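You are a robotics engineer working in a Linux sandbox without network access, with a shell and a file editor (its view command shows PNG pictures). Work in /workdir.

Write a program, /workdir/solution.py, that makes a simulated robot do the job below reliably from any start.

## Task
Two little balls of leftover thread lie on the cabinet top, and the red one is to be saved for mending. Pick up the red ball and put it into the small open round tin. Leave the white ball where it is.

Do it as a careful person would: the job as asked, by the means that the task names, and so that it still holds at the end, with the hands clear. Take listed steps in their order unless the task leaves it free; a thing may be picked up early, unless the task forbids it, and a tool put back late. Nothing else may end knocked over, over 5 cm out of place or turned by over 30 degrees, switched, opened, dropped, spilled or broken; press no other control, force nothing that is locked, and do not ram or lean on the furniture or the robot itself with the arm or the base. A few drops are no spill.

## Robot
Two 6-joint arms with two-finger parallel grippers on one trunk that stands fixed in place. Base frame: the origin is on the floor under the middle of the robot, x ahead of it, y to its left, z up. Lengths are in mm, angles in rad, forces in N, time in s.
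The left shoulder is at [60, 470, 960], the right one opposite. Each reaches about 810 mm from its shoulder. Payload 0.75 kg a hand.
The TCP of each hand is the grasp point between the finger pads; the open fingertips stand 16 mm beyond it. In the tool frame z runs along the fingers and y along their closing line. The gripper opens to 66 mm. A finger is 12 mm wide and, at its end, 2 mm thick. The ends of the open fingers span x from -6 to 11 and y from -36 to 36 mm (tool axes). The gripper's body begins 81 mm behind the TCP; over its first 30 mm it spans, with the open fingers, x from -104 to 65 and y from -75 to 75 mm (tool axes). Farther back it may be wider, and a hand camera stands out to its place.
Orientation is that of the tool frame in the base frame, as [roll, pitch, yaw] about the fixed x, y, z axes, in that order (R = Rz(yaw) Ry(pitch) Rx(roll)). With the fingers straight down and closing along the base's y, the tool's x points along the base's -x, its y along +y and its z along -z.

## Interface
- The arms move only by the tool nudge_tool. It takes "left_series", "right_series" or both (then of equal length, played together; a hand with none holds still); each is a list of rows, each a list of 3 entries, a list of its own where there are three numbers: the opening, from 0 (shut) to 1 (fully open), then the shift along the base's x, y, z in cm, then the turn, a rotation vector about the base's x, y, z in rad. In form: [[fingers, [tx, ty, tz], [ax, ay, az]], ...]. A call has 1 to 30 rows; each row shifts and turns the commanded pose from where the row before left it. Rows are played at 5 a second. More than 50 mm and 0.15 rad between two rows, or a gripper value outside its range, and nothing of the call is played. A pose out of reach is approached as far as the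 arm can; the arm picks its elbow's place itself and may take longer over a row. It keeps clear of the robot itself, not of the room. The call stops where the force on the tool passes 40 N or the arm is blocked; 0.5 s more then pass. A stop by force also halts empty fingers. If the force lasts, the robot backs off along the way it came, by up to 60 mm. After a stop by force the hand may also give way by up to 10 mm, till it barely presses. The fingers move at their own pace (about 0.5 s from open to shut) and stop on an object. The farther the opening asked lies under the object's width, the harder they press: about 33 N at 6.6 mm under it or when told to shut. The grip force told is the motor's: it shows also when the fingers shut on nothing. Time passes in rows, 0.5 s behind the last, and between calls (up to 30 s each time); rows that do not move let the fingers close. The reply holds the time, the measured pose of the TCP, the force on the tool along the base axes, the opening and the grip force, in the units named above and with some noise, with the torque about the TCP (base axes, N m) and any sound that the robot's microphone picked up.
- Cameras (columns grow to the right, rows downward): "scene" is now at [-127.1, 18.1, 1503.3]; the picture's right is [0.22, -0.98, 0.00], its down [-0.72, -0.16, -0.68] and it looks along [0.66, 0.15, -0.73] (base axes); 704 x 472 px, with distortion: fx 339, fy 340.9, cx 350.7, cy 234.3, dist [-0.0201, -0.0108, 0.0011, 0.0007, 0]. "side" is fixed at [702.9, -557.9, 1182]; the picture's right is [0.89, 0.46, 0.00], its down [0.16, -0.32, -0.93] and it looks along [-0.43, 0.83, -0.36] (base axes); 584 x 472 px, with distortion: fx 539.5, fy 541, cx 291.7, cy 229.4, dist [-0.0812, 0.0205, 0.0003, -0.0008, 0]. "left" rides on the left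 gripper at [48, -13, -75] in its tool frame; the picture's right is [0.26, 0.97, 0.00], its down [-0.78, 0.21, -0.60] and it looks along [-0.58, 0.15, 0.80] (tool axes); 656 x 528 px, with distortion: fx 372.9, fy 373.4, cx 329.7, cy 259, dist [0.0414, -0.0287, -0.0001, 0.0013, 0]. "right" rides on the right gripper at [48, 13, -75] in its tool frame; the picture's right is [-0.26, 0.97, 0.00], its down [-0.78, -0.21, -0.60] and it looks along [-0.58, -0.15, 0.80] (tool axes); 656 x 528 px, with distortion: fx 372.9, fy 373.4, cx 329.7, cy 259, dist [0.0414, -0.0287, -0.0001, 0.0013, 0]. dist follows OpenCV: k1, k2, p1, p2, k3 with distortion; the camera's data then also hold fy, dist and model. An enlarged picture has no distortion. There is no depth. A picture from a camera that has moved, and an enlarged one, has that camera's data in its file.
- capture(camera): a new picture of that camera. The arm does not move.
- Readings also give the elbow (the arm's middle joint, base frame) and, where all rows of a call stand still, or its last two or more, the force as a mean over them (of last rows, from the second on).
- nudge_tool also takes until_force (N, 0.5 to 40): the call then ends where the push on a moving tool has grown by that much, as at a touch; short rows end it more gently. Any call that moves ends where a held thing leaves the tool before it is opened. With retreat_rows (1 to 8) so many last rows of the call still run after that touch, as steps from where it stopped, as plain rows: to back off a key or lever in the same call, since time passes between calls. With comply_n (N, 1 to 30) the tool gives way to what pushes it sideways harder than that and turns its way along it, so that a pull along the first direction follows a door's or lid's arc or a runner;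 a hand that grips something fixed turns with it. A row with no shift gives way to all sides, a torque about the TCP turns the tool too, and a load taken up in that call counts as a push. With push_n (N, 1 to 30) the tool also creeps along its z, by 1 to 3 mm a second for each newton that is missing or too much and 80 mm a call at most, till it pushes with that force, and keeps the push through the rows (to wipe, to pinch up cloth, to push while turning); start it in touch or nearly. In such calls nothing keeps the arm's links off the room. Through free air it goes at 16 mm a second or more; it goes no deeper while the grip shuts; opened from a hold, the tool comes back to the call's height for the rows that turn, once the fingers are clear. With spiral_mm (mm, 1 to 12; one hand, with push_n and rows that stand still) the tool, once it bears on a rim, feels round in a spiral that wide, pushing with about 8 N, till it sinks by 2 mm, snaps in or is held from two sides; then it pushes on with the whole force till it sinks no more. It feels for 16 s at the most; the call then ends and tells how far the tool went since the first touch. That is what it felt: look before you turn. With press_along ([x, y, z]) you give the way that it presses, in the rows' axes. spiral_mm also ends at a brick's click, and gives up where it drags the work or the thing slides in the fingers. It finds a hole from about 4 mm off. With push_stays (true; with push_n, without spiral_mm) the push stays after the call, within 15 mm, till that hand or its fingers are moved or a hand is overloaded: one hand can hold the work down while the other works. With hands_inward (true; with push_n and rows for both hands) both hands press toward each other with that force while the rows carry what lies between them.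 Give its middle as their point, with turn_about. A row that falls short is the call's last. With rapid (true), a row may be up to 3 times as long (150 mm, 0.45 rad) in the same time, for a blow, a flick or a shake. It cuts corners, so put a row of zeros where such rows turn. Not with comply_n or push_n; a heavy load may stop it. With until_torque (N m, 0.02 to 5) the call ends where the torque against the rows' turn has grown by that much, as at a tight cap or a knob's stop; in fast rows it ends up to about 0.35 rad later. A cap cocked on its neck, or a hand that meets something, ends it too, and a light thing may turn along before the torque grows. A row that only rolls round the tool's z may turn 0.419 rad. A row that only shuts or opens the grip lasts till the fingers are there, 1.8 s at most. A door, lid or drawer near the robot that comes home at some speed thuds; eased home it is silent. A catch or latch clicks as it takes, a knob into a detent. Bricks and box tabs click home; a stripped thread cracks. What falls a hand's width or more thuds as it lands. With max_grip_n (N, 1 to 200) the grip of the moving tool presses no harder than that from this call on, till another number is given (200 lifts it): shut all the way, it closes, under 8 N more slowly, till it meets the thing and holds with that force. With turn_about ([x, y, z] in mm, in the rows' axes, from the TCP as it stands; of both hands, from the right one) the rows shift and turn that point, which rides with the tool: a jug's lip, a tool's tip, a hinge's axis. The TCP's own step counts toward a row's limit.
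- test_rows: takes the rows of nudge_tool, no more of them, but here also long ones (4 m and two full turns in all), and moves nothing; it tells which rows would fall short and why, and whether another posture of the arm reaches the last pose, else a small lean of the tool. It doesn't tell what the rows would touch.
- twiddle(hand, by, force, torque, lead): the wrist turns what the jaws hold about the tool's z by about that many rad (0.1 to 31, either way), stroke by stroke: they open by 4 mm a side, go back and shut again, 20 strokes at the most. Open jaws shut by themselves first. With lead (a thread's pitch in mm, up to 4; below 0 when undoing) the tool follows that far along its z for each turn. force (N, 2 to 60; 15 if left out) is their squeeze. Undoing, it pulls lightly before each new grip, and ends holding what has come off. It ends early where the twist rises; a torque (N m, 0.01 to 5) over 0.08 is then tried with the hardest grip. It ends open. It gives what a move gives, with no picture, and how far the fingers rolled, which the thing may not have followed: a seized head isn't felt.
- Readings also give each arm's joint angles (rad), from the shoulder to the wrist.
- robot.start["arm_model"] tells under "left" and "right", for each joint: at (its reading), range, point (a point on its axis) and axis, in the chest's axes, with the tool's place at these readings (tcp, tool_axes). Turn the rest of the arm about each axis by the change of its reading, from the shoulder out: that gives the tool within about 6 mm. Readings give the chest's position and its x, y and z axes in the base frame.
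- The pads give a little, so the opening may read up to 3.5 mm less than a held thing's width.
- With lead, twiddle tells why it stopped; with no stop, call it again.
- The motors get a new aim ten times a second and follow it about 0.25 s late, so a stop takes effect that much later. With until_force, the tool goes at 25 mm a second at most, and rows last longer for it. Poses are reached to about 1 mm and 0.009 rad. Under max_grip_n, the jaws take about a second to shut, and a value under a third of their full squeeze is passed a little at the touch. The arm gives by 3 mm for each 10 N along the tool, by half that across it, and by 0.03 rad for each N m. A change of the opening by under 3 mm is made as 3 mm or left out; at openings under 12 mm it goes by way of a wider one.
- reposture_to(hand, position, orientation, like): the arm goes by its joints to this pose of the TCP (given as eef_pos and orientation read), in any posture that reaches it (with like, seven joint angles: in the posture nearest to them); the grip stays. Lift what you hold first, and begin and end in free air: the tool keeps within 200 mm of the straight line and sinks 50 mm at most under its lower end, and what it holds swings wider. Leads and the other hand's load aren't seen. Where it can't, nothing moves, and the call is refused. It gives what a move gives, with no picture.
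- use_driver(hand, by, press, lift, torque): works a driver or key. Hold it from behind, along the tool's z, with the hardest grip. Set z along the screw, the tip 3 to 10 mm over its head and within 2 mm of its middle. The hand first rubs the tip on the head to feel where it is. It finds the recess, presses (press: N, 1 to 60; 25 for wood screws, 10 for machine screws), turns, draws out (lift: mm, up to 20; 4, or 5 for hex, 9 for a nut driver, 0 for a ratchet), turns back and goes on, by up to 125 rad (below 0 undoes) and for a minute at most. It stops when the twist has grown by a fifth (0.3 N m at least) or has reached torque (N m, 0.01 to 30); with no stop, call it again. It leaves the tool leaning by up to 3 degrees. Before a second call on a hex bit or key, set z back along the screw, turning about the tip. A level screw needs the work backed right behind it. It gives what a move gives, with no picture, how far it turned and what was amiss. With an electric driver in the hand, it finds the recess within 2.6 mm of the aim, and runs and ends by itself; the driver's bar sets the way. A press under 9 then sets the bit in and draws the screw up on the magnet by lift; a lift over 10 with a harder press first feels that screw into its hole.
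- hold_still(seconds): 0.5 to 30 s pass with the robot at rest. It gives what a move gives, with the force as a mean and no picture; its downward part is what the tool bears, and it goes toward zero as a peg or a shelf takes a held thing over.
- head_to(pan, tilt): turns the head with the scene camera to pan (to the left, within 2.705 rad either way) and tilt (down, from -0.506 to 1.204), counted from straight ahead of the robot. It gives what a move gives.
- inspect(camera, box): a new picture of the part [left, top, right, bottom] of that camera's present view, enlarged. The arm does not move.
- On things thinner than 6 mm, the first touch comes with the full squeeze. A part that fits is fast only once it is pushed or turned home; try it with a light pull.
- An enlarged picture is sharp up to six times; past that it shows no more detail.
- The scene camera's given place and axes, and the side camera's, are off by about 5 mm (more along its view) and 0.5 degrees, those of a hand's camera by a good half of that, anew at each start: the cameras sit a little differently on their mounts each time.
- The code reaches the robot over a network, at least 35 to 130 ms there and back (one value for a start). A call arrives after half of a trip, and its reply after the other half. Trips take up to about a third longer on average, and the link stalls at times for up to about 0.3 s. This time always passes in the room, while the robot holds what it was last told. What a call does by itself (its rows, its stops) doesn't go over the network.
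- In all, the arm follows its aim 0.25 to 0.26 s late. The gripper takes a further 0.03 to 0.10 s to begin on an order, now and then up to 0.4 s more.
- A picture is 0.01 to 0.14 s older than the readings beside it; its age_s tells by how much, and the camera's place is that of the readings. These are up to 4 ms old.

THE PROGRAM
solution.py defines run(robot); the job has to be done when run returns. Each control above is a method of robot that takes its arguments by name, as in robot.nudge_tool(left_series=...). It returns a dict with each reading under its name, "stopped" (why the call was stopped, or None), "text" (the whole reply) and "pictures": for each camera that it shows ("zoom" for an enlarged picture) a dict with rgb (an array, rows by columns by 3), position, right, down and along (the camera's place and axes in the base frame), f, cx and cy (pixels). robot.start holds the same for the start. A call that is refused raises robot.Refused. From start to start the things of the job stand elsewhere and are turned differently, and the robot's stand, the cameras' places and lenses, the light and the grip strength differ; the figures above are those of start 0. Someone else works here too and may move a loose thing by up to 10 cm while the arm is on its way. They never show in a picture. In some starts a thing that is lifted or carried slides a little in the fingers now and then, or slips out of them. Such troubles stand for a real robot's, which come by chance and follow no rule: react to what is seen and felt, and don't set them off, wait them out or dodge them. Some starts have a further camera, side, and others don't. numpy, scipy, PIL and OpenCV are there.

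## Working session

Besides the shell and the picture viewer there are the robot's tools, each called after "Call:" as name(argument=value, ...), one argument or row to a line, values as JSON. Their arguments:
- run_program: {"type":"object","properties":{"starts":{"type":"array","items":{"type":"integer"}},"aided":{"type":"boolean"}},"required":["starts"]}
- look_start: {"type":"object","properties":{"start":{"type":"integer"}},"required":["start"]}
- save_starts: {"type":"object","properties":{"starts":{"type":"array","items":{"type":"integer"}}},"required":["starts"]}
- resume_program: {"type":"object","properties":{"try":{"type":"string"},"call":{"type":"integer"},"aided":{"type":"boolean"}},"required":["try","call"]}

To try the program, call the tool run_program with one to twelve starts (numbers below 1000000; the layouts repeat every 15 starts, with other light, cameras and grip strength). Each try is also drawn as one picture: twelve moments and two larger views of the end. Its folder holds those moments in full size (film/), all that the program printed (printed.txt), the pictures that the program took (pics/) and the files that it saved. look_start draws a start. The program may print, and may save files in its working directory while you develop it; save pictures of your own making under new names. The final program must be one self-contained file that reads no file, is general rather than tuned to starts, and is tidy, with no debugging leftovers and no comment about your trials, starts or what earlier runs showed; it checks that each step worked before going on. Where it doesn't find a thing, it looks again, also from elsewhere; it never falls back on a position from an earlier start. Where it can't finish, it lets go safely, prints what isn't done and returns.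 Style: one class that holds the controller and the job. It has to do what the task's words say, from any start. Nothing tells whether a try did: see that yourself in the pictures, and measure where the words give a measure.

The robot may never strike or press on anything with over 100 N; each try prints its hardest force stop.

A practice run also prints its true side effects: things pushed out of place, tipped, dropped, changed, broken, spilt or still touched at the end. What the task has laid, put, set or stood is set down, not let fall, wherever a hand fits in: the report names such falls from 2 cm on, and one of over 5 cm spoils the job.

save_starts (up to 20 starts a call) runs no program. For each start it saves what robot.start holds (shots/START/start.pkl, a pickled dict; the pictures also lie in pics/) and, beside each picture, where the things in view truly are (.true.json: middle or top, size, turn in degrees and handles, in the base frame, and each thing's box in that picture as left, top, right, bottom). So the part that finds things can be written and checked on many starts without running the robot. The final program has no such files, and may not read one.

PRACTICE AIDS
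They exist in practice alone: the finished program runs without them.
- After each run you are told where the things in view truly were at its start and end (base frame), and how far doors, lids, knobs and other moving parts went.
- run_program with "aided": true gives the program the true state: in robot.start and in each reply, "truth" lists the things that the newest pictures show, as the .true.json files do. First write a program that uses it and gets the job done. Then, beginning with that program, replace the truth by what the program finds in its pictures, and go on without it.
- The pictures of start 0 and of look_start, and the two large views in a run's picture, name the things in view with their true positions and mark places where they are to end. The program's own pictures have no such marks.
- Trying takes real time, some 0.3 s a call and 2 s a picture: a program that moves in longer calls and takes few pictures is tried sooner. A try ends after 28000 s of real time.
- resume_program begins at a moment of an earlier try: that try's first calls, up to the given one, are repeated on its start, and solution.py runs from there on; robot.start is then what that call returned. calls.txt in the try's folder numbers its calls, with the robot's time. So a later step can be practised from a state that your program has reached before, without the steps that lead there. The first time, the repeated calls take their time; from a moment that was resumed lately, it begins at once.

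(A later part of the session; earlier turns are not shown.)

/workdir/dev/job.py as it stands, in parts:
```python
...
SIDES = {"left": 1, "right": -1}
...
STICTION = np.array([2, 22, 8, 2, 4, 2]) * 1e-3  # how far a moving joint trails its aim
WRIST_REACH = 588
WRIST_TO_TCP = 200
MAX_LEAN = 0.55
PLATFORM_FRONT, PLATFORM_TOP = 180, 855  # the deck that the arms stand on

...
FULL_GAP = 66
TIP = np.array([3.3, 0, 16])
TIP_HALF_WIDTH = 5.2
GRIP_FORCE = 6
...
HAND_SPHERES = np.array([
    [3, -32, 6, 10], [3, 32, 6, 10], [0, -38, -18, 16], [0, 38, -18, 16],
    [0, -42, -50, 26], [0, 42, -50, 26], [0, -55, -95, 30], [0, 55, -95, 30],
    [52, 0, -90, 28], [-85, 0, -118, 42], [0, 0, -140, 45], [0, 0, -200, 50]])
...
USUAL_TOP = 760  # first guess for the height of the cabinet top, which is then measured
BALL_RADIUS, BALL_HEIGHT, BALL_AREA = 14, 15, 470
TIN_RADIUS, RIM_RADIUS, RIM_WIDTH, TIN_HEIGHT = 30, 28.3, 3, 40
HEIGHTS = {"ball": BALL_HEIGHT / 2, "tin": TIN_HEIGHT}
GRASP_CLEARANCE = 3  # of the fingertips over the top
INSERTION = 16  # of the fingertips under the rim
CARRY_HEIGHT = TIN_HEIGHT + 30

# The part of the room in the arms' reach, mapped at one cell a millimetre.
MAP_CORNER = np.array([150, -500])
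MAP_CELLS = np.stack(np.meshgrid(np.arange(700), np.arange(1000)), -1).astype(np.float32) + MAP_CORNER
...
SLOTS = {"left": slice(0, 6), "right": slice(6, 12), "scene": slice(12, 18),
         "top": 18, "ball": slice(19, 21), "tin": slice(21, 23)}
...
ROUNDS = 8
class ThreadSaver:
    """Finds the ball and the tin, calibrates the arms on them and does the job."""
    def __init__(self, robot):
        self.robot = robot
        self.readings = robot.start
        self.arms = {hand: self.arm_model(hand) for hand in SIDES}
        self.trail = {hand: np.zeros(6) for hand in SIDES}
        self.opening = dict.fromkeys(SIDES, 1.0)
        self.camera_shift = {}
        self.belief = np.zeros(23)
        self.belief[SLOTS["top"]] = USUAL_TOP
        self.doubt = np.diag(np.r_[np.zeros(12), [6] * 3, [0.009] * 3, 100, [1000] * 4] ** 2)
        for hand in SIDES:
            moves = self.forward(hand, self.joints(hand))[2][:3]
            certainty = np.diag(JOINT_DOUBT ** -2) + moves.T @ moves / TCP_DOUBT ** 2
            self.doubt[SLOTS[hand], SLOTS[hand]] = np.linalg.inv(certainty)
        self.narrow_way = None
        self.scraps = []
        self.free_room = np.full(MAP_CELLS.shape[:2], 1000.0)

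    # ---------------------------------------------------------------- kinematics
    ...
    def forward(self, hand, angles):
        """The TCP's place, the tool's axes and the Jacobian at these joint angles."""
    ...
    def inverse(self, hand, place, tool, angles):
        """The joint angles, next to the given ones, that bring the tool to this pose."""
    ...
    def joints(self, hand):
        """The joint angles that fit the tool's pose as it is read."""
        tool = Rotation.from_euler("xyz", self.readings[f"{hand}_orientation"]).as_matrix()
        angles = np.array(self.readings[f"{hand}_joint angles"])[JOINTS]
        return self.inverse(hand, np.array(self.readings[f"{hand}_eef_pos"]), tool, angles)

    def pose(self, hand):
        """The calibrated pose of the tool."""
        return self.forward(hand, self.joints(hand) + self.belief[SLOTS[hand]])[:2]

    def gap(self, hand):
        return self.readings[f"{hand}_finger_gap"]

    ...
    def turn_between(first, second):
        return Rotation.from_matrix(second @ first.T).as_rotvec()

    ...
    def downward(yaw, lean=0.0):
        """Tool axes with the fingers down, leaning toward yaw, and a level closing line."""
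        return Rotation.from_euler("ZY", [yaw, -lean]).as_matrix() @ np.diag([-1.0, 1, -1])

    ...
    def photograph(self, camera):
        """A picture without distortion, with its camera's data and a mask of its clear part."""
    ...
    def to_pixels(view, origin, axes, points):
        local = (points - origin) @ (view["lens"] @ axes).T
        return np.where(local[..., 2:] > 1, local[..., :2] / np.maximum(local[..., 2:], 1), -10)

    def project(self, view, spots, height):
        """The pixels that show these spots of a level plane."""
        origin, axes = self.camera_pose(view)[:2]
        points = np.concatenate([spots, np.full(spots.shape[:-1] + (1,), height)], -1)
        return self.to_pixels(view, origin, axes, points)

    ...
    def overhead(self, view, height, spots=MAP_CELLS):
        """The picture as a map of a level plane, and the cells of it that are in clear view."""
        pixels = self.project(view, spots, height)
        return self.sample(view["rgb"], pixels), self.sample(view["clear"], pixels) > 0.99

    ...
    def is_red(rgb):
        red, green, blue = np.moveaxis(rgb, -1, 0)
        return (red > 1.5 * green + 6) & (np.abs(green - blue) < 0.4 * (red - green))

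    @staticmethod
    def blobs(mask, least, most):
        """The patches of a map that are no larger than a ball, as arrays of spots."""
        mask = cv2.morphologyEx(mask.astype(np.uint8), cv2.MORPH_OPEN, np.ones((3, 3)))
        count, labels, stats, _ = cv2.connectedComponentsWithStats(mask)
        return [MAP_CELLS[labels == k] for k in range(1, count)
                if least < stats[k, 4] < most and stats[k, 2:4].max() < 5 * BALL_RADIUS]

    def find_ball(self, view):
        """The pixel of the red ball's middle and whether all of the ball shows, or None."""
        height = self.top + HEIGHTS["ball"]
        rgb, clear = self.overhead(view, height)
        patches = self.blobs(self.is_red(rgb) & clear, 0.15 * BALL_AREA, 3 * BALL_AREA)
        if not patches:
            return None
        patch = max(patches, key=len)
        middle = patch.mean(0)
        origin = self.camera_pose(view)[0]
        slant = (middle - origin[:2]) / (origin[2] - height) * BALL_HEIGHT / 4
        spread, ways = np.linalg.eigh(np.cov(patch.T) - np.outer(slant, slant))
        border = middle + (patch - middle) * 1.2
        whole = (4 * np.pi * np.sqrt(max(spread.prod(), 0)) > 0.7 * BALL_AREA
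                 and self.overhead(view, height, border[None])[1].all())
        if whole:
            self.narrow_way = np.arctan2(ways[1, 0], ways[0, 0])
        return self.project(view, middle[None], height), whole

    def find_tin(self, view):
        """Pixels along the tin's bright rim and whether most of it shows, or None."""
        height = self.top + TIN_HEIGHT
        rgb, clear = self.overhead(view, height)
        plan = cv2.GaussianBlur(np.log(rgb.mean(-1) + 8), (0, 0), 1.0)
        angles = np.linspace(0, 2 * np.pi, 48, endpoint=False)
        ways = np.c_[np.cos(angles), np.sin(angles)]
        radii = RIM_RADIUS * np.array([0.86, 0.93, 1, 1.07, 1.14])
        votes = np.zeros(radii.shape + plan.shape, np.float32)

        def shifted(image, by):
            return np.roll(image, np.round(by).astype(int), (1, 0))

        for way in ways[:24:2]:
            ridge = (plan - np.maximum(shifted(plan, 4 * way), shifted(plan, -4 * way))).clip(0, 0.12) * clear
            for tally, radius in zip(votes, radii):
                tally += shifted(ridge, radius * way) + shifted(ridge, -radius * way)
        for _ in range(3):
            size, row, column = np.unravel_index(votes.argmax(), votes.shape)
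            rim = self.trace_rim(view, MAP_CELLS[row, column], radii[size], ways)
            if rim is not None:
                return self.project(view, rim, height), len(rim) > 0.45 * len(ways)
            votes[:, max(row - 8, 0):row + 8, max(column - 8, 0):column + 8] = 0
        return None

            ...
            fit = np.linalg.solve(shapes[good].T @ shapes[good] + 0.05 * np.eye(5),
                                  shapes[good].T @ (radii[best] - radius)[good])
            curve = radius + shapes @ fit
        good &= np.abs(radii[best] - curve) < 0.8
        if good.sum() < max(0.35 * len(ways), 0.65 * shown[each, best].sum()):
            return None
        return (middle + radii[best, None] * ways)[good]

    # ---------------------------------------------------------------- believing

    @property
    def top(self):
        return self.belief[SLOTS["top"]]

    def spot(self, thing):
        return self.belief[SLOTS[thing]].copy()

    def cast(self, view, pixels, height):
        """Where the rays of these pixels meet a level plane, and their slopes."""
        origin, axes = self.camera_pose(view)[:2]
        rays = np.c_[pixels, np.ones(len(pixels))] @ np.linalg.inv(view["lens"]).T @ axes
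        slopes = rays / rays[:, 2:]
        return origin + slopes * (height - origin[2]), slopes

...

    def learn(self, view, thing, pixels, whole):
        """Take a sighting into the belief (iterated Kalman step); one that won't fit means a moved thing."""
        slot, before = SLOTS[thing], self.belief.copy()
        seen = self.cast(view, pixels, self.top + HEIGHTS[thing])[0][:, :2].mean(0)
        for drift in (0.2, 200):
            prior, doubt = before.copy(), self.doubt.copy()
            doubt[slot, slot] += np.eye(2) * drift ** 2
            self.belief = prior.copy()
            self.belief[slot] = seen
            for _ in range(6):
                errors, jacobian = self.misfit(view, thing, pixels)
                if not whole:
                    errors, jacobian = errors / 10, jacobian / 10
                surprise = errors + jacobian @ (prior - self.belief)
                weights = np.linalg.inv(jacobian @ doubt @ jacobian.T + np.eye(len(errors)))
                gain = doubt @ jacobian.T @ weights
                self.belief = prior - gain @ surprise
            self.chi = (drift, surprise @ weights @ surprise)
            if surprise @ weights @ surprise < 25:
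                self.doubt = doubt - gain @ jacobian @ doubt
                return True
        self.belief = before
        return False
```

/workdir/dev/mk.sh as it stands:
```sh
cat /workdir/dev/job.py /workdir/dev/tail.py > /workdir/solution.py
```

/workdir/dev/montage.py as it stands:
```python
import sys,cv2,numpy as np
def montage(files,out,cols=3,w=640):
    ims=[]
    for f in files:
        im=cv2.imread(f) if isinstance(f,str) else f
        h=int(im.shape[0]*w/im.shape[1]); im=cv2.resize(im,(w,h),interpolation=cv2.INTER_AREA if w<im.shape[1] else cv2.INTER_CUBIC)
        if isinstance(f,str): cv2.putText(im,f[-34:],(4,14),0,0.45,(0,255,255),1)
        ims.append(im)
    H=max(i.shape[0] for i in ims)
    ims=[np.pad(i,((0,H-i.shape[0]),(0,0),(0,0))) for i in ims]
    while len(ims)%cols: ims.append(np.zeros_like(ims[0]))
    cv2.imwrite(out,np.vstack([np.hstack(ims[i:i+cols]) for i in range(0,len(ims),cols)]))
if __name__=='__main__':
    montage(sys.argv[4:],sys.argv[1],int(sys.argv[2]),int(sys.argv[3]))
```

```bash
cd /workdir && python3 - <<'EOF'
s=open('dev/job.py').read()
def rep(a,b):
    global s
    if s.count(a)!=1: print('FAILED',s.count(a),a[:70]); return
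    s=s.replace(a,b)
rep('''        self.narrow_way = None
        self.scraps = []
        self.free_room = np.full(MAP_CELLS.shape[:2], 1000.0)
''','''        self.narrow_way = 0.0
        self.scraps = np.zeros(MAP_CELLS.shape[:2], bool)
        self.box = np.zeros(MAP_CELLS.shape[:2], bool)
''')
rep('''        patches = self.blobs(self.is_red(rgb) & clear, 0.15 * BALL_AREA, 3 * BALL_AREA)
        if not patches:
            return None
        patch = max(patches, key=len)
''','''        dull = 0.45 * np.percentile(rgb[clear, 1], 30)
        patches = [cells for cells in self.blobs(self.is_red(rgb) & clear & ~self.box, 0.15)
                   if np.median(rgb[cells, 0] - rgb[cells, 1]) > dull]
        if not patches:
            return None
        patch = MAP_CELLS[max(patches, key=np.sum)]
''')
rep('''    def blobs(mask, least, most):
        """The patches of a map that are no larger than a ball, as arrays of spots."""''','''    def blobs(mask, least):
        """The patches of a map that could be a ball, of which at least that share shows."""''')
rep('''        return [MAP_CELLS[labels == k] for k in range(1, count)
                if least < stats[k, 4] < most and stats[k, 2:4].max() < 5 * BALL_RADIUS]''','''        return [labels == k for k in range(1, count)
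                if least < stats[k, 4] / BALL_AREA < 3 and stats[k, 2:4].max() < 5 * BALL_RADIUS]''')
rep('"""The pixel of the red ball\'s middle and whether all of the ball shows, or None."""','"""The red ball\'s spot, its pixel and whether all of the ball shows, or None."""')
rep("return self.project(view, middle[None], height), whole","return middle, self.project(view, middle[None], height), whole")
rep('"""Pixels along the tin\'s bright rim and whether most of it shows, or None."""','"""The tin\'s spot, pixels along its bright rim and whether enough of that shows, or None."""')
rep('''                return self.project(view, rim, height), len(rim) > 0.45 * len(ways)''','''                middle = np.linalg.lstsq(np.c_[2 * rim, np.ones(len(rim))], (rim ** 2).sum(1), rcond=None)[0][:2]
                return middle, self.project(view, rim, height), len(rim) > 0.45 * len(ways)''')
rep("def learn(self, view, thing, pixels, whole):","def learn(self, view, thing, seen, pixels, whole):")
rep('''        seen = self.cast(view, pixels, self.top + HEIGHTS[thing])[0][:, :2].mean(0)
''','')
rep('''        return Rotation.from_euler("ZY", [yaw, -lean]).as_matrix()''','''        return Rotation.from_euler("ZY", np.stack([yaw, -lean], -1)).as_matrix()''')
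rep("WRIST_REACH = 588\n","ARM_LENGTH = 606  # from the shoulder to the wrist\nWRIST_REACH = 588\nLEAST_WRIST_BEND = 0.35\n")
rep("PLATFORM_FRONT,","GATE, PARK, PARK_YAW = np.array([245, 100, 1040]), np.array([230, 330, 1080]), 0.69  # for the left arm\nHEAD_TILT = 0.92\nPLATFORM_FRONT,")
rep("CARRY_HEIGHT = TIN_HEIGHT + 30\n","RELEASE = 7  # how far the fingers part to let go in the tin\nCARRY_HEIGHT = TIN_HEIGHT + 30\nLOOKOUT = 110\n")
rep("BALL_AREA = 14, 15, 470","BALL_AREA = 14, 15, 480")
rep('''    # ---------------------------------------------------------------- believing
''','''    def map_box(self, view):
        """Mark where the tall purple file box stands."""
        rgb, clear = self.overhead(view, self.top)
        red, green, blue = np.moveaxis(cv2.blur(rgb, (7, 7)) / np.median(rgb[clear], 0), -1, 0)
        purple = ((blue > 1.27 * green) & (red > 1.1 * green) & clear).astype(np.uint8)
        cells = cv2.findNonZero(cv2.morphologyEx(purple, cv2.MORPH_OPEN, np.ones((21, 21))))
        if cells is not None:
            self.box = cv2.fillConvexPoly(np.zeros_like(purple), cv2.convexHull(cells), 1) > 0

    def map_scraps(self, view):
        """Mark the white ball and anything like it, to keep the fingers off."""
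        rgb, clear = self.overhead(view, self.top + HEIGHTS["ball"])
        pale = rgb.min(-1).astype(np.uint8)
        pale[~clear] = np.median(pale[clear])
        self.scraps[clear] = False
        for cells in self.blobs(pale > 1.2 * cv2.medianBlur(pale, 61) + 5, 0.4):
            self.scraps |= cells

    def look(self, camera):
        """Take a picture and learn from it. Returns it, with the things that it shows under "found"."""
        view = self.photograph(camera)
        finders = {"tin": self.find_tin}
        if not any(map(self.holds, SIDES)):
            finders["ball"] = self.find_ball
            self.map_scraps(view)
        view["found"] = set()
        for thing, finder in finders.items():
            sighting = finder(view)
            if sighting and self.learn(view, thing, *sighting):
                view["found"].add(thing)
        return view

    def red_in_tin(self, view):
        rgb, clear = self.overhead(view, self.top + TIN_HEIGHT)
        mouth = np.linalg.norm(MAP_CELLS - self.spot("tin"), axis=-1) < RIM_RADIUS - RIM_WIDTH
        return "tin" in view["found"] and (self.is_red(rgb) & clear & mouth).sum() > 0.1 * BALL_AREA

    def red_in_fingers(self, view):
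        column, row = self.to_pixels(view, view["origin"], view["axes"], TIP).astype(int)
        return self.is_red(view["rgb"][row - 40:row + 40, column - 30:column + 30]).mean() > 0.2

    # ---------------------------------------------------------------- believing
''')
open('dev/job.py','w').write(s)
EOF
cat >> dev/job.py <<'EOF'

    def height_doubt(self, hand):
        """How uncertain the height of the fingers over the top is."""
        lever = np.zeros(len(self.belief))
        lever[SLOTS[hand]] = self.forward(hand, self.joints(hand))[2][2]
        lever[SLOTS["top"]] = -1
        return np.sqrt(lever @ self.doubt @ lever)

    # ---------------------------------------------------------------- planning

    def goal(self, thing, tool, spot=None):
        """Where the TCP goes to take the ball off the top or to let go of it in the tin."""
        spot = self.spot(thing) if spot is None else spot
        along = tool[..., 2]
        depth = INSERTION
        if thing == "ball":
            depth = HEIGHTS["ball"] - GRASP_CLEARANCE - TIP_HALF_WIDTH * np.abs(tool[..., 2, :1])
        return np.r_[spot, self.top + HEIGHTS[thing]] - along * depth / along[..., 2:] - tool @ TIP

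    @staticmethod
    def distance_to(mask, points):
        """The level distance of points from the marked cells of a map."""
        distances = cv2.distanceTransform((~mask).astype(np.uint8), cv2.DIST_L2, 5)
        cells = (points[..., :2] - MAP_CORNER).astype(int).clip(0, np.array(mask.shape[::-1]) - 1)
        return distances[cells[..., 1], cells[..., 0]].clip(0, 1000)

    def room(self, points, thing):
        """The distance of points from all that the hand must not touch on its way to that thing."""
        heights = points[..., 2] - self.top
        gaps = [(self.distance_to(self.box, points), 0),
                (points[..., 0] - PLATFORM_FRONT, points[..., 2] - PLATFORM_TOP)]
        if thing == "ball":
            gaps += [(self.distance_to(self.scraps, points), heights - BALL_HEIGHT),
                     (np.linalg.norm(points[..., :2] - self.spot("tin"), axis=-1) - TIN_RADIUS,
                      heights - TIN_HEIGHT)]
        return np.min([np.hypot(np.maximum(out, 0), np.maximum(up, 0)) for out, up in gaps], 0)

    def choose_tool(self, hand, thing, start, standoff, spot=None):
        """The cost and the axes of the best tool pose for a thing, coming from the pose start."""
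        shoulder = self.arms[hand]["points"][1]
        spot = self.spot(thing) if spot is None else spot
        heading = np.arctan2(*(spot - shoulder[:2])[::-1])
        swings, leans = (grid.ravel() for grid in
                         np.meshgrid(np.linspace(-1.9, 1.9, 39), np.arange(-0.3, MAX_LEAN + 0.01, 0.05)))
        tools = self.downward(heading + swings, leans)
        goals = self.goal(thing, tools, spot)
        turns = Rotation.from_matrix(tools @ start[1].T).as_rotvec()
        path = [(start[0] + share * (goals - standoff * tools[..., 2] - start[0]),
                 Rotation.from_rotvec(share * turns).as_matrix() @ start[1]) for share in (0.25, 0.5, 0.75, 1)]
        places, axes = map(np.array, zip(*path, (goals - standoff / 3 * tools[..., 2], tools), (goals, tools)))

        spheres = places[:, :, None] + HAND_SPHERES[:, :3] @ axes.swapaxes(-1, -2)
        room = (self.room(spheres, thing) - HAND_SPHERES[:, 3]).min((0, 2))
        wrists = places - WRIST_TO_TCP * axes[..., 2] - shoulder
        stretch = np.linalg.norm(wrists, axis=-1)
        elbows = wrists / 2 + [0, 0, 1] * np.sqrt(np.maximum(ARM_LENGTH ** 2 - stretch ** 2, 0))[..., None] / 2
        forearms = (wrists - elbows) / np.linalg.norm(wrists - elbows, axis=-1, keepdims=True)
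        arm_room = self.distance_to(self.box, shoulder + wrists - np.multiply.outer([80, 160], forearms))
        possible = ((stretch[:3].max(0) < ARM_LENGTH - 6) & (stretch[3:].max(0) < WRIST_REACH) & (room > -8)
                    & ((forearms * axes[..., 2]).sum(-1).max(0) < np.cos(LEAST_WRIST_BEND))
                    & (np.linalg.norm(turns, axis=1) < 2.4))
        costs = (5 * leans ** 2 + 0.1 * swings ** 2 + 0.05 * np.linalg.norm(turns, axis=1)
                 + (np.maximum(25 - room, 0) / 12) ** 2 + (np.maximum(60 - arm_room.min((0, 1)), 0) / 25) ** 2)
        if thing == "ball":
            costs += 0.7 * np.cos(heading + swings - self.narrow_way) ** 2
        costs[~possible] = np.inf
        return costs.min(), tools[costs.argmin()]

    def gate(self, hand):
        """The pose from which an arm goes out over the top."""
        return GATE * [1, SIDES[hand], 1], self.downward(-PARK_YAW * SIDES[hand])

    def cost(self, hand, thing, spot=None):
        return self.choose_tool(hand, thing, self.gate(hand), LOOKOUT, spot)[0]

    # ---------------------------------------------------------------- moving

    def play(self, hand, rows, **options):
        for first in range(0, len(rows), 30):
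            self.readings = self.robot.nudge_tool(**{f"{hand}_series": rows[first:first + 30]}, **options)
            if self.readings["stopped"]:
                self.trail[hand] = np.zeros(6)
                raise RuntimeError(f"the {hand} arm stopped: {self.readings['stopped']}")

    def move(self, hand, place, tool, stride=30):
        """Go straight to a pose. Each joint's aim leads it by its stiction."""
        errors = self.belief[SLOTS[hand]]
        angles = self.joints(hand) + errors
        start, start_tool, _ = self.forward(hand, angles)
        turn = self.turn_between(start_tool, tool)
        count = int(max(np.linalg.norm(place - start) / stride, np.linalg.norm(turn) / 0.11)) + 1
        trail = self.trail[hand]
        aims = [angles + trail]
        for share in np.arange(1, count + 1) / count:
            on_the_way = Rotation.from_rotvec(share * turn).as_matrix() @ start_tool
            reached = self.inverse(hand, start + share * (place - start), on_the_way, angles)
            trail = np.clip(trail + STICTION * (reached - angles) / 0.001, -STICTION, STICTION)
            aims += [angles + trail, reached + trail] if len(aims) == 1 else [reached + trail]
            angles = reached
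        self.trail[hand] = trail
        poses = [self.forward(hand, aim - errors)[:2] for aim in aims]
        rows = []
        for (first, first_tool), (second, second_tool) in zip(poses, poses[1:]):
            shift, turn = second - first, self.turn_between(first_tool, second_tool)
            parts = int(max(np.linalg.norm(shift) / 48, np.linalg.norm(turn) / 0.145)) + 1
            rows += [[self.opening[hand], (shift / parts / 10).tolist(), (turn / parts).tolist()]] * parts
        self.play(hand, rows + [[self.opening[hand], [0, 0, 0], [0, 0, 0]]])

    def settle(self, hand, place, tool, tolerance):
        """Go slowly to a pose near by and correct what is left. Returns the remaining distance."""
        for _ in range(4):
            self.move(hand, place, tool, stride=8)
            miss = np.linalg.norm(self.pose(hand)[0] - place)
            if miss < tolerance:
                break
        return miss

    def set_fingers(self, hand, opening):
        self.opening[hand] = float(min(opening, 1))
        self.play(hand, [[self.opening[hand], [0, 0, 0], [0, 0, 0]]] * 4, max_grip_n=GRIP_FORCE)

    def holds(self, hand):
        return self.opening[hand] == 0 and self.gap(hand) > BALL_HEIGHT / 2

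    def back_out(self, hand, height):
        """Draw back along the fingers till their tips are that high over the top."""
        place, tool = self.pose(hand)
        rise = self.top + height - (place + tool @ TIP)[2]
        if rise > 5:
            self.move(hand, place + tool[:, 2] * rise / tool[2, 2], tool, stride=15)

    def park(self, hand):
        """Take an empty hand off the top and out of the head camera's view."""
        parked, tool = PARK * [1, SIDES[hand], 1], self.gate(hand)[1]
        if np.linalg.norm(self.pose(hand)[0] - parked) < 60:
            return
        self.back_out(hand, LOOKOUT)
        self.opening[hand] = 1.0
        aside = max(SIDES[hand] * self.pose(hand)[0][1], GATE[1])
        self.move(hand, np.array([GATE[0], SIDES[hand] * aside, GATE[2]]), tool)
        self.move(hand, parked, tool)

    def go_out(self, hand):
        self.move(hand, *self.gate(hand))
        return self.look(hand)

    def hover(self, hand, thing, standoff, spot=None):
        """Go to a pose that far back along the fingers from the goal. Returns the tool's axes."""
        cost, tool = self.choose_tool(hand, thing, self.pose(hand), standoff, spot)
        if np.isinf(cost):
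            raise RuntimeError(f"the {hand} hand has no free way to the {thing}")
        self.move(hand, self.goal(thing, tool, spot) - standoff * tool[:, 2], tool)
        return tool

    def line_up(self, hand, thing, stages):
        """Come down on a thing by stages of (standoff, tolerance), with a look at each."""
        stage, tool = 0, None
        for _ in range(12):
            (standoff, tolerance), aimed = stages[stage], self.spot(thing)
            if stage < len(stages) - 1:
                tool = self.hover(hand, thing, standoff)
            else:
                self.move(hand, self.goal(thing, tool) - standoff * tool[:, 2], tool, stride=10)
            if thing == "tin" and not self.holds(hand):
                raise RuntimeError("the ball has slipped out of the fingers")
            if thing not in self.look(hand)["found"] and thing not in self.look("scene")["found"]:
                raise RuntimeError(f"the {thing} is not where it was")
            if np.linalg.norm(self.spot(thing) - aimed) > 25:
                self.back_out(hand, CARRY_HEIGHT)
                stage = 0
            elif np.linalg.norm(((self.goal(thing, tool) - self.pose(hand)[0]) @ tool)[:2]) < tolerance:
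                stage += 1
                if stage == len(stages):
                    return tool
        raise RuntimeError(f"the {hand} hand did not get in line with the {thing}")

    # ---------------------------------------------------------------- the job

    def survey(self):
        """Look over the top with the arms aside, then from other places if a thing doesn't show."""
        for hand in SIDES:
            self.park(hand)
        found = set()
        for pan in (0, 0.3, -0.3):
            self.readings = self.robot.head_to(pan=pan, tilt=HEAD_TILT)
            view = self.look("scene")
            self.map_box(view)
            found |= view["found"]
            if len(found) == 2:
                return found
        for hand in SIDES:
            found |= self.go_out(hand)["found"]
            self.park(hand)
            if len(found) == 2:
                break
        return found

    def check_tin(self, hand):
        """Look into the tin from above, which also calibrates the arm. True if the red ball lies in it."""
        for _ in range(3):
            aimed = self.spot("tin")
            self.hover(hand, "tin", LOOKOUT)
            view = self.look(hand)
            if "tin" not in view["found"]:
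                break
            if np.linalg.norm(self.spot("tin") - aimed) < 25:
                return self.red_in_tin(view)
        raise RuntimeError("the tin is not where it was")

    def pick_up(self, hand):
        tool = self.line_up(hand, "ball", ((LOOKOUT, 25), (65, 10), (28, 4)))
        self.opening[hand] = 0.75
        lower = min(self.height_doubt(hand), GRASP_CLEARANCE)
        if self.settle(hand, self.goal("ball", tool) - [0, 0, lower], tool, 2) > 7:
            raise RuntimeError("the fingers did not get down round the ball")
        self.set_fingers(hand, 0)
        if not self.holds(hand):
            raise RuntimeError("the fingers shut on nothing")
        self.back_out(hand, 25)
        if not (self.holds(hand) and self.red_in_fingers(self.photograph(hand))):
            raise RuntimeError("the red ball did not come up with the fingers")
        self.back_out(hand, CARRY_HEIGHT)

    def put_in_tin(self, hand):
        tool = self.line_up(hand, "tin", ((INSERTION + 30, 8), (INSERTION + 12, 2.5)))
        if self.settle(hand, self.goal("tin", tool), tool, 2.5) > 9:
            raise RuntimeError("the fingers did not get into the tin")
        self.set_fingers(hand, (self.gap(hand) + RELEASE) / FULL_GAP)
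        self.back_out(hand, CARRY_HEIGHT)
        self.opening[hand] = 1.0
        self.back_out(hand, LOOKOUT)

    def set_down(self, hand):
        """Lay the held ball on a free spot of the top that both arms reach."""
        spots = MAP_CELLS[420:581:20, 200:321:20].reshape(-1, 2)
        room = self.room(np.c_[spots, np.full(len(spots), self.top)], "ball")
        spot = spots[(room.clip(0, 90) - 0.1 * np.linalg.norm(spots - self.pose(hand)[0][:2], axis=1)).argmax()]
        self.back_out(hand, CARRY_HEIGHT)
        tool = self.hover(hand, "ball", CARRY_HEIGHT, spot)
        self.settle(hand, self.goal("ball", tool, spot) + [0, 0, 2], tool, 3)
        self.set_fingers(hand, 0.75)

    def attempt(self):
        """One go at the job, from empty hands. True once the red ball is seen lying in the tin."""
        found = self.survey()
        if "tin" not in found:
            raise RuntimeError("the tin was not found")
        costs = {hand: (self.cost(hand, "tin"), self.cost(hand, "ball") if "ball" in found else 0)
                 for hand in SIDES}
        hand = min(SIDES, key=lambda side: (sum(costs[side]), costs[side][0]))
        self.go_out(hand)
        if self.check_tin(hand):
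            return True
        if "ball" not in found:
            raise RuntimeError("the red ball was not found")
        if np.isinf(self.cost(hand, "ball")):
            helper, = set(SIDES) - {hand}
            self.park(hand)
            self.go_out(helper)
            self.pick_up(helper)
            self.set_down(helper)
            return False
        self.pick_up(hand)
        self.put_in_tin(hand)
        return self.check_tin(hand)

    def safely(self, step, *arguments):
        try:
            return step(*arguments)
        except (RuntimeError, self.robot.Refused) as trouble:
            print(f"Setback: {trouble}.")
            return False

    def run(self):
        done = False
        for _ in range(ROUNDS):
            done = self.safely(self.attempt)
            for hand in filter(self.holds, SIDES):
                self.safely(self.set_down, hand)
            if done:
                break
        for hand in SIDES:
            self.safely(self.park, hand)
        print("Done: the red ball lies in the tin." if done else "Not done: the red ball is not in the tin.")


def run(robot):
    ThreadSaver(robot).run()
EOF
sh dev/mk.sh; python3 dev/t4.py
```

```text
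 0 ball [562.0, -55.0] tin [565. 150.] box [450. 305.] | l ball inf | l tin 0.12 y-38 l9 | r ball 0.91 y22 l20 | r tin inf
 1 ball [426.0, 54.0] tin [427. 229.] box [450. 305.] | l ball 0.16 y9 l-0 | l tin 0.01 y-45 l-0 | r ball 0.52 y32 l17 | r tin inf
 2 ball [427.0, -112.0] tin [ 505. -151.] box [400. 255.] | l ball 1.74 y-41 l32 | l tin inf | r ball 0.11 y-2 l-0 | r tin 0.00 y41 l-0
 3 ball [300.0, -155.0] tin [247.  57.] box [350. 305.] | l ball 1.48 y-92 l26 | l tin 0.06 y-31 l-3 | r ball 0.01 y41 l-0 | r tin 0.08 y30 l-0
 4 ball [329.0, -99.0] tin [416. -60.] box [350. 255.] | l ball 1.08 y-36 l14 | l tin 0.47 y-50 l17 | r ball 0.02 y60 l-0 | r tin 0.00 y43 l-0
 5 ball [426.0, -166.0] tin [432. -71.] box None | l ball inf | l tin 0.82 y-50 l23 | r ball 0.42 y34 l6 | r tin 0.00 y41 l-0
 6 ball [248.0, -11.0] tin [349. -24.] box [350. 255.] | l ball 0.32 y-40 l-9 | l tin 0.02 y-48 l3 | r ball 0.67 y148 l9 | r tin 0.01 y40 l-0
 7 ball [539.0, 108.0] tin [405. 235.] box [450. 305.] | l ball 0.15 y-20 l9 | l tin 0.06 y-63 l-3 | r ball inf | r tin inf
 8 ball [297.0, -128.0] tin [363. 103.] box [400. 255.] | l ball 0.48 y-68 l17 | l tin 0.00 y-39 l-0 | r ball 0.13 y101 l-0 | r tin 0.64 y56 l20
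 9 ball [508.0, -190.0] tin [ 450. -124.] box None | l ball inf | l tin inf | r ball 0.40 y-2 l-3 | r tin 0.00 y42 l-0
10 ball [279.0, -126.0] tin [387. -86.] box [400. 255.] | l ball 6.92 y-98 l17 | l tin 0.63 y-54 l20 | r ball 1.69 y0 l-6 | r tin 0.00 y44 l-0
11 ball [632, -160] tin [528. -13.] box [400. 205.] | l ball inf | l tin 1.28 y-46 l29 | r ball 0.67 y6 l20 | r tin 0.82 y44 l23
12 ball [425.0, 11.0] tin [472. 166.] box [450. 255.] | l ball 0.23 y-103 l6 | l tin 0.02 y-48 l-3 | r ball 0.13 y59 l9 | r tin inf
13 ball [512.0, 3.0] tin [616. 100.] box None | l ball 0.76 y-69 l20 | l tin 1.04 y-34 l26 | r ball 0.83 y58 l20 | r tin inf
14 ball [314.0, -111.0] tin [ 479. -149.] box [350. 255.] | l ball 0.36 y-84 l14 | l tin inf | r ball 0.09 y89 l-0 | r tin 0.00 y37 l-0
0.011475563049316406
```

View /workdir/dev/m1.png

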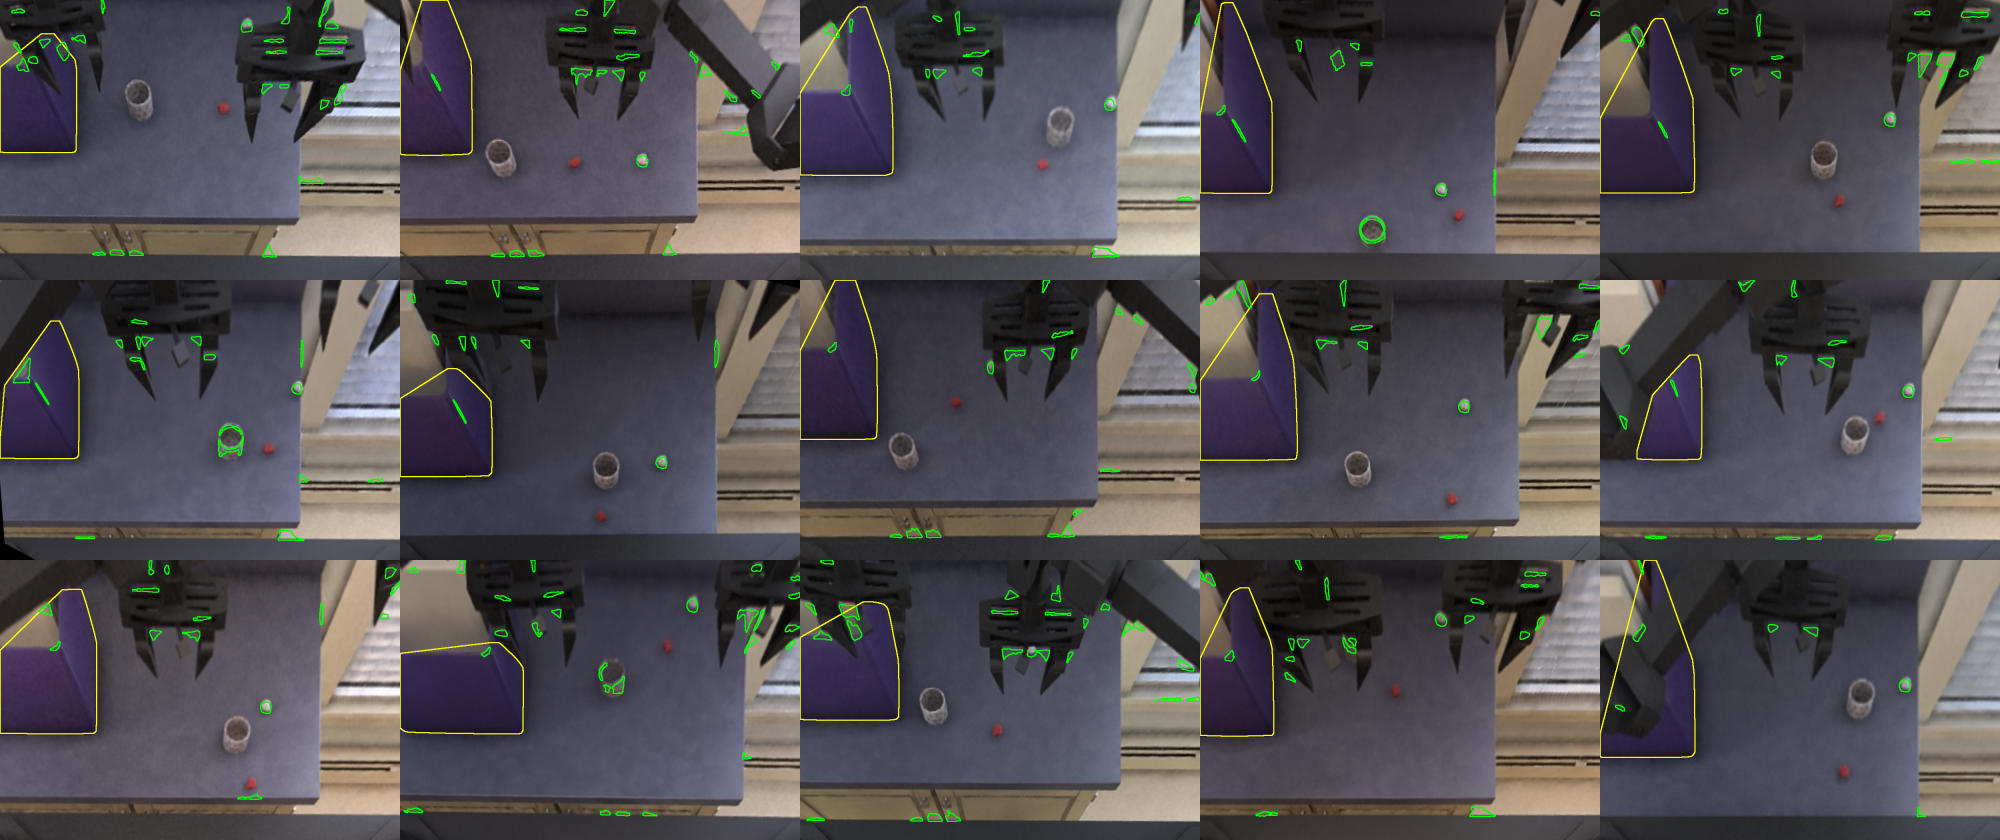

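```bash
cd /workdir && cat > dev/ed.py <<'EOF'
def edit(*pairs,path='/workdir/dev/job.py'):
    s=open(path).read()
    for a,b in zip(pairs[::2],pairs[1::2]):
        if s.count(a)!=1: print('FAILED',s.count(a),a[:80]); continue
        s=s.replace(a,b)
    open(path,'w').write(s)
EOF
python3 - <<'EOF'
import sys; sys.path.insert(0,'/workdir/dev')
from ed import edit
edit('''    def blobs(mask, least):
        """The patches of a map that could be a ball, of which at least that share shows."""
        mask = cv2.morphologyEx(mask.astype(np.uint8), cv2.MORPH_OPEN, np.ones((3, 3)))
''','''    def blobs(mask, least):
        """The patches of a map that could be a ball, of which at least that share shows."""
        mask = cv2.morphologyEx(mask.astype(np.uint8), cv2.MORPH_OPEN, np.ones((int(30 * least),) * 2))
''',"self.is_red(rgb) & clear & ~self.box, 0.15)","self.is_red(rgb) & clear & ~self.box, 0.12)")
EOF
sh dev/mk.sh
```

```text
(no output)
```

Call:
run_program(
  starts=[4,1],
)

```text
start 4: the program ran to its end; ended at 51 s after 36 calls; force stops 0; side effects: none; picture: runs/007_start4/film.png
truly, at the start (base frame, mm): thread tangle middle [329.0, -99.0, 779.0], turned -116.0 degrees; snap tin top [416.0, -60.0, 776.0], turned -33.0 degrees; snap tin middle [416.0, -60.0, 792.0], turned -33.0 degrees; thread tangle middle [530.0, -222.0, 779.0], turned -90.0 degrees; pattern binder middle [450.0, 410.0, 903.0], turned -90.0 degrees; pattern binder middle [500.0, 410.0, 913.0], turned -90.0 degrees; file box middle [470.0, 410.0, 872.0], turned -90.0 degrees; pattern binder middle [550.0, 410.0, 948.0], turned -90.0 degrees
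truly, at the end (base frame, mm): thread tangle middle [418.0, -61.0, 783.0], turned -76.0 degrees; snap tin top [416.0, -60.0, 776.0], turned -33.0 degrees; pattern binder middle [450.0, 410.0, 903.0], turned -90.0 degrees; pattern binder middle [500.0, 410.0, 913.0], turned -90.0 degrees; file box middle [470.0, 410.0, 872.0], turned -90.0 degrees; pattern binder middle [550.0, 410.0, 948.0], turned -90.0 degrees; thread tangle middle [530.0, -222.0, 779.0], turned -90.0 degrees; snap tin middle [416.0, -60.0, 792.0], turned -33.0 degrees
Done: the red ball lies in the tin.
['  29.6 fingers right 0 gap 20.5 force 3.9 tip h -0.4', '  40.6 fingers right 27.5 gap 27.6 force 0.0 tip h 23.0', '  45.6    see#12 right ball 1 w chi 0.2 MOVED  [419.9 -59.8] top 773.1 hd 0.4 nw 114']

start 1: the program ran to its end; ended at 52 s after 37 calls; force stops 0; side effects: none; picture: runs/007_start1/film.png
truly, at the start (base frame, mm): thread tangle middle [426.0, 54.0, 779.0], turned -162.0 degrees; snap tin top [427.0, 229.0, 776.0], turned -49.0 degrees; thread tangle middle [433.0, -110.0, 779.0], turned -90.0 degrees; snap tin middle [427.0, 229.0, 792.0], turned -49.0 degrees; pattern binder middle [550.0, 460.0, 903.0], turned -90.0 degrees; pattern binder middle [600.0, 460.0, 913.0], turned -90.0 degrees; file box middle [570.0, 460.0, 872.0], turned -90.0 degrees; pattern binder middle [650.0, 460.0, 948.0], turned -90.0 degrees
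truly, at the end (base frame, mm): thread tangle middle [429.0, 233.0, 783.0], turned 178.0 degrees; snap tin top [429.0, 227.0, 776.0], turned -49.0 degrees; snap tin middle [429.0, 227.0, 792.0], turned -49.0 degrees; pattern binder middle [550.0, 460.0, 903.0], turned -90.0 degrees; thread tangle middle [433.0, -110.0, 779.0], turned -90.0 degrees; pattern binder middle [600.0, 460.0, 913.0], turned -90.0 degrees; file box middle [570.0, 460.0, 872.0], turned -90.0 degrees
truly, parts that move: right credenza door turns from 0 (shut) to 105 (open) degrees: 0 at the start, 0 to 0 on the way, 0 at the end
Done: the red ball lies in the tin.
['  30.8 fingers left 0 gap 22.2 force 4.1 tip h 2.4', '  42.5 fingers left 26.5 gap 26.5 force 0.1 tip h 22.8', '  47.5    see#12 left tin 48 w chi 0.6 MOVED  [436.3 229.8] top 775.1 hd 0.6 ', '  47.5    see#12 left ball 1 w chi 0.8 MOVED  [436.5 236. ] top 775.1 hd 0.6 nw 8']
```

```bash
cd /workdir && cat runs/007_start4/log.txt; echo; cat runs/007_start1/log.txt; ls runs/007_start1 runs/007_start1/pics | head -60
```

```text
   2.4 move l [ 245  100 1040] yaw -40 lean -0 d 118 err [ 1.1 -0.3  4.3] rot 14 gap 66.0 F [10.7, -18.4, 5.9]
   5.0 move l [ 230  330 1080] yaw -40 lean -0 d 234 err [-2.5  0.8  5.9] rot 21 gap 66.0 F [9.2, -9.7, 7.4]
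   7.5 move r [ 245.  -209.2 1040. ] yaw 40 lean -0 d 124 err [ 0.2 -0.   1.1] rot 9 gap 66.0 F [8.9, 11.4, 3.1]
   9.5 move r [ 230 -330 1080] yaw 40 lean -0 d 128 err [-0.1  0.4  4.6] rot 11 gap 66.0 F [9.1, 8.2, 5.7]
  10.8    see#1 scene tin 46 w chi 0.7   [418.2 -56.9] top 784.8  
  10.8    see#1 scene ball 1 w chi 0.1   [331.  -95.7] top 784.8  nw 74
  14.1 move r [ 245 -100 1040] yaw 40 lean -0 d 234 err [ 0.4 -0.6 -9.7] rot 20 gap 66.0 F [-6.9, -14.9, -7.4]
  14.1    see#2 right tin 45 w chi 1.8   [418.2 -55.1] top 778.8 hd 6.0 
  14.1    see#2 right ball 1 w chi 0.6   [331.8 -96.3] top 778.5 hd 5.8 nw 76
  16.9 move r [421.  -55.  928.5] yaw 38 lean -0 d 208 err [-1.6 -0.8 -6.3] rot 12 gap 66.0 F [-18.7, -21.3, -4.5]
  16.9    see#3 right tin 47 w chi 0.9   [417.8 -60.1] top 776.6 hd 1.2 
  19.8 move r [333.9 -99.3 905.6] yaw -3 lean -0 d 96 err [ 0.9 -1.2  5.4] rot 22 gap 66.0 F [14.7, 16.1, -1.3]
  19.8    see#4 right tin 26 w chi 0.9   [418.  -58.6] top 775.3 hd 1.4 
  19.8    see#4 right ball 1 w chi 0.1   [330.4 -97.1] top 775.0 hd 1.3 nw 75
  21.6 move r [333.7 -97.2 859. ] yaw -3 lean -0 d 51 err [-1.2 -1.3  0.1] rot 4 gap 66.0 F [0.7, 0.9, 6.1]
  21.6    see#5 right tin 23 w chi 0.8   [417.7 -59. ] top 773.5 hd 1.1 
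  21.6    see#5 right ball 1 w chi 0.1   [330.1 -97.3] top 773.4 hd 1.1 nw 75
  23.7 move r [333.4 -97.5 820.4] yaw -3 lean -0 d 37 err [-0.6 -0.6 -0.7] rot 3 gap 66.0 F [1.5, 3.3, 6.3]
  23.7    see#6 right tin 24 w chi 2.0   [417.6 -58.4] top 773.2 hd 0.8 
  23.7    see#6 right ball 1 w chi 0.1   [330.3 -96.8] top 773.4 hd 0.8 nw 76
  25.9 move r [333.6 -97.  791.6] yaw -3 lean -0 d 28 err [-0.2 -0.9 -0. ] rot 3 gap 49.9 F [1.4, 1.8, 5.3]
  29.6 fingers right 0 gap 20.5 force 3.9 tip h -0.4
  31.2 move r [331.6 -98.7 814.4] yaw -3 lean 0 d 25 err [1.8 2.3 2.5] rot 2 gap 20.5 F [-0.7, -1.0, -9.6]
  33.0 move r [333.3 -96.3 859.4] yaw -3 lean 0 d 42 err [0.7 0.5 0.2] rot 1 gap 20.5 F [-0.3, -0.1, -9.0]
  35.4 move r [420.2 -56.4 859.4] yaw 38 lean -0 d 95 err [-1.9  0.6 -4.8] rot 28 gap 20.5 F [-17.4, -19.0, -1.0]
  35.4    see#9 right tin 28 w chi 0.5   [417.7 -58.4] top 773.1 hd 0.5 
  37.1 move r [420.3 -56.4 841.1] yaw 38 lean -0 d 13 err [ 0.2 -0.7  0.1] rot 10 gap 20.5 F [2.9, 3.7, 5.3]
  37.1    see#10 right tin 23 w chi 0.3   [417.7 -58.4] top 773.2 hd 0.4 
  39.2 move r [420.3 -56.4 813.2] yaw 38 lean -0 d 28 err [-0.2 -1.7  0.3] rot 7 gap 20.5 F [3.3, 2.0, 5.0]
  40.6 fingers right 27.5 gap 27.6 force 0.0 tip h 23.0
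  42.6 move r [418.7 -57.5 859.2] yaw 38 lean 0 d 47 err [ 3.3  2.7 -0. ] rot 6 gap 27.6 F [-0.1, -0.7, -8.0]
  44.4 move r [421.8 -54.4 899.1] yaw 38 lean -0 d 40 err [ 0.5  0.1 -1.2] rot 6 gap 65.4 F [1.0, -0.4, -8.2]
  45.6 move r [420.3 -56.4 923.2] yaw 38 lean -0 d 25 err [-0.4  0.7  0.8] rot 4 gap 65.4 F [-0.2, 0.9, -8.3]
  45.6    see#12 right tin 47 w chi 0.7   [417.7 -58.5] top 773.1 hd 0.4 
  45.6    see#12 right ball 1 w chi 0.2 MOVED  [419.9 -59.8] top 773.1 hd 0.4 nw 114
  48.7 move r [ 245 -100 1040] yaw 40 lean -0 d 215 err [3.4 1.8 8.3] rot 13 gap 65.4 F [9.8, 17.8, 3.3]
  51.3 move r [ 230 -330 1080] yaw 40 lean -0 d 235 err [-4.2 -0.4  7.5] rot 18 gap 65.4 F [7.4, 9.7, 6.1]

   2.4 move l [ 245.   288.3 1040. ] yaw -40 lean -0 d 90 err [-0.9  3.1  4.4] rot 4 gap 66.0 F [10.0, -8.5, 6.8]
   4.1 move l [ 230  330 1080] yaw -40 lean -0 d 54 err [-3.3 -2.  -0.2] rot 11 gap 66.0 F [0.1, -1.1, -11.2]
   6.5 move r [ 245 -100 1040] yaw 40 lean -0 d 151 err [-0.9  1.1  7.3] rot 15 gap 66.0 F [8.9, 17.4, 5.5]
   9.1 move r [ 230 -330 1080] yaw 40 lean -0 d 234 err [-1.9 -1.5  6.7] rot 19 gap 66.0 F [7.8, 8.5, 5.5]
  10.3    see#1 scene tin 45 w chi 0.7   [426.1 234.6] top 783.1  
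  10.3    see#1 scene ball 1 w chi 0.2   [426.2  61.3] top 783.1  nw 29
  13.6 move l [ 245  100 1040] yaw -40 lean -0 d 232 err [  4.8  -1.9 -13.2] rot 33 gap 66.0 F [-6.2, 14.8, -6.3]
  13.6    see#2 left tin 43 w chi 2.4   [428.7 233.9] top 775.0 hd 7.5 
  13.6    see#2 left ball 1 w chi 0.2   [427.5  60.6] top 775.0 hd 6.4 nw 26
  16.9 move l [432.8 227.9 924.7] yaw -55 lean -3 d 246 err [-4.5  1.8 -1.2] rot 26 gap 66.0 F [-13.1, 7.6, -0.4]
  16.9    see#3 left tin 47 w chi 1.3   [432.4 233.1] top 776.8 hd 1.3 
  19.5 move l [432.7  56.1 905.8] yaw -59 lean -0 d 176 err [-0.5  0.7 -4.9] rot 8 gap 66.0 F [-20.6, 23.1, -4.3]
  19.5    see#4 left ball 1 w chi 0.3   [432.3  57.2] top 776.4 hd 1.8 nw 30
  21.3 move l [434.   54.4 860.4] yaw -59 lean -0 d 40 err [0.5 1.2 2. ] rot 4 gap 66.0 F [5.6, -5.5, 6.3]
  21.3    see#5 left ball 1 w chi 0.3   [432.5  56.8] top 775.0 hd 1.8 nw 29
  23.5 move l [434.2  54.  822. ] yaw -59 lean -0 d 39 err [-0.6  1.4 -2.6] rot 3 gap 66.0 F [2.1, -2.1, 5.1]
  23.5    see#6 left ball 1 w chi 0.4   [432.5  56.7] top 773.2 hd 1.8 nw 29
  25.9 move l [434.2  53.9 790.5] yaw -59 lean -0 d 27 err [-1.4  0.3  1.8] rot 8 gap 50.1 F [3.8, -5.7, 5.4]
  27.1 move l [434.2  53.9 790.5] yaw -59 lean -0 d 2 err [-0.1 -0.3  1.1] rot 2 gap 50.2 F [-14.6, 14.9, 6.3]
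  30.8 fingers left 0 gap 22.2 force 4.1 tip h 2.4
  32.9 move l [435.8  51.3 814.2] yaw -59 lean 0 d 23 err [1.5 0.  0.4] rot 3 gap 21.2 F [-5.0, 6.4, -7.0]
  34.6 move l [437.2  51.5 859.2] yaw -59 lean 0 d 45 err [ 0.4  1.  -0.8] rot 5 gap 21.2 F [-3.2, 3.7, -9.8]
  37.0 move l [434.9 228.9 859.2] yaw -55 lean -0 d 176 err [-2.9 -1.4  7.9] rot 8 gap 19.4 F [16.7, -11.0, -2.8]
  37.0    see#9 left tin 31 w chi 1.1   [433.7 231.7] top 774.8 hd 0.8 
  38.8 move l [435.5 229.  842.8] yaw -55 lean -0 d 26 err [-0.6  0.9 -3.6] rot 4 gap 19.5 F [3.5, -2.8, 5.5]
  38.8    see#10 left tin 28 w chi 1.9   [433.8 231.8] top 775.0 hd 0.6 
  40.9 move l [435.7 229.1 815. ] yaw -55 lean -0 d 24 err [ 1.4  0.2 -0.9] rot 4 gap 19.5 F [4.6, -2.0, 5.2]
  42.5 fingers left 26.5 gap 26.5 force 0.1 tip h 22.8
  44.4 move l [437.  229.1 861. ] yaw -56 lean 0 d 47 err [ 1.8 -0.6  3.7] rot 7 gap 26.5 F [-2.3, 2.4, -8.9]
  46.2 move l [438.8 228.4 901. ] yaw -55 lean -0 d 36 err [ 1.5 -0.2  0. ] rot 6 gap 66.0 F [-2.1, 1.8, -9.7]
  47.5 move l [435.7 229.1 925. ] yaw -55 lean -0 d 24 err [ 0.5 -0.8  1.5] rot 7 gap 66.0 F [-1.8, 2.2, -10.2]
  47.5    see#12 left tin 48 w chi 0.6 MOVED  [436.3 229.8] top 775.1 hd 0.6 
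  47.5    see#12 left ball 1 w chi 0.8 MOVED  [436.5 236. ] top 775.1 hd 0.6 nw 8
  50.5 move l [ 245.   228.2 1040. ] yaw -40 lean -0 d 222 err [2.7 0.2 7. ] rot 14 gap 66.0 F [10.0, -10.5, 4.0]
  52.3 move l [ 230  330 1080] yaw -40 lean -0 d 108 err [-3.9  0.4 -1.1] rot 11 gap 66.0 F [7.3, -7.6, 6.0]
runs/007_start1:
calls.txt
film
film.png
log.txt
pics
printed.txt
solution.py
views.pkl

runs/007_start1/pics:
000_left.json
000_left.png
000_right.json
000_right.png
000_scene.json
000_scene.png
000_side.json
000_side.png
007_scene.json
007_scene.png
008_zoom.json
008_zoom.png
010_left.json
010_left.png
013_left.json
013_left.png
015_left.json
015_left.png
017_left.json
017_left.png
020_left.json
020_left.png
025_left.json
025_left.png
027_left.json
027_left.png
031_left.json
031_left.png
033_left.json
033_left.png
037_left.json
037_left.png
042_left.json
042_left.png
```

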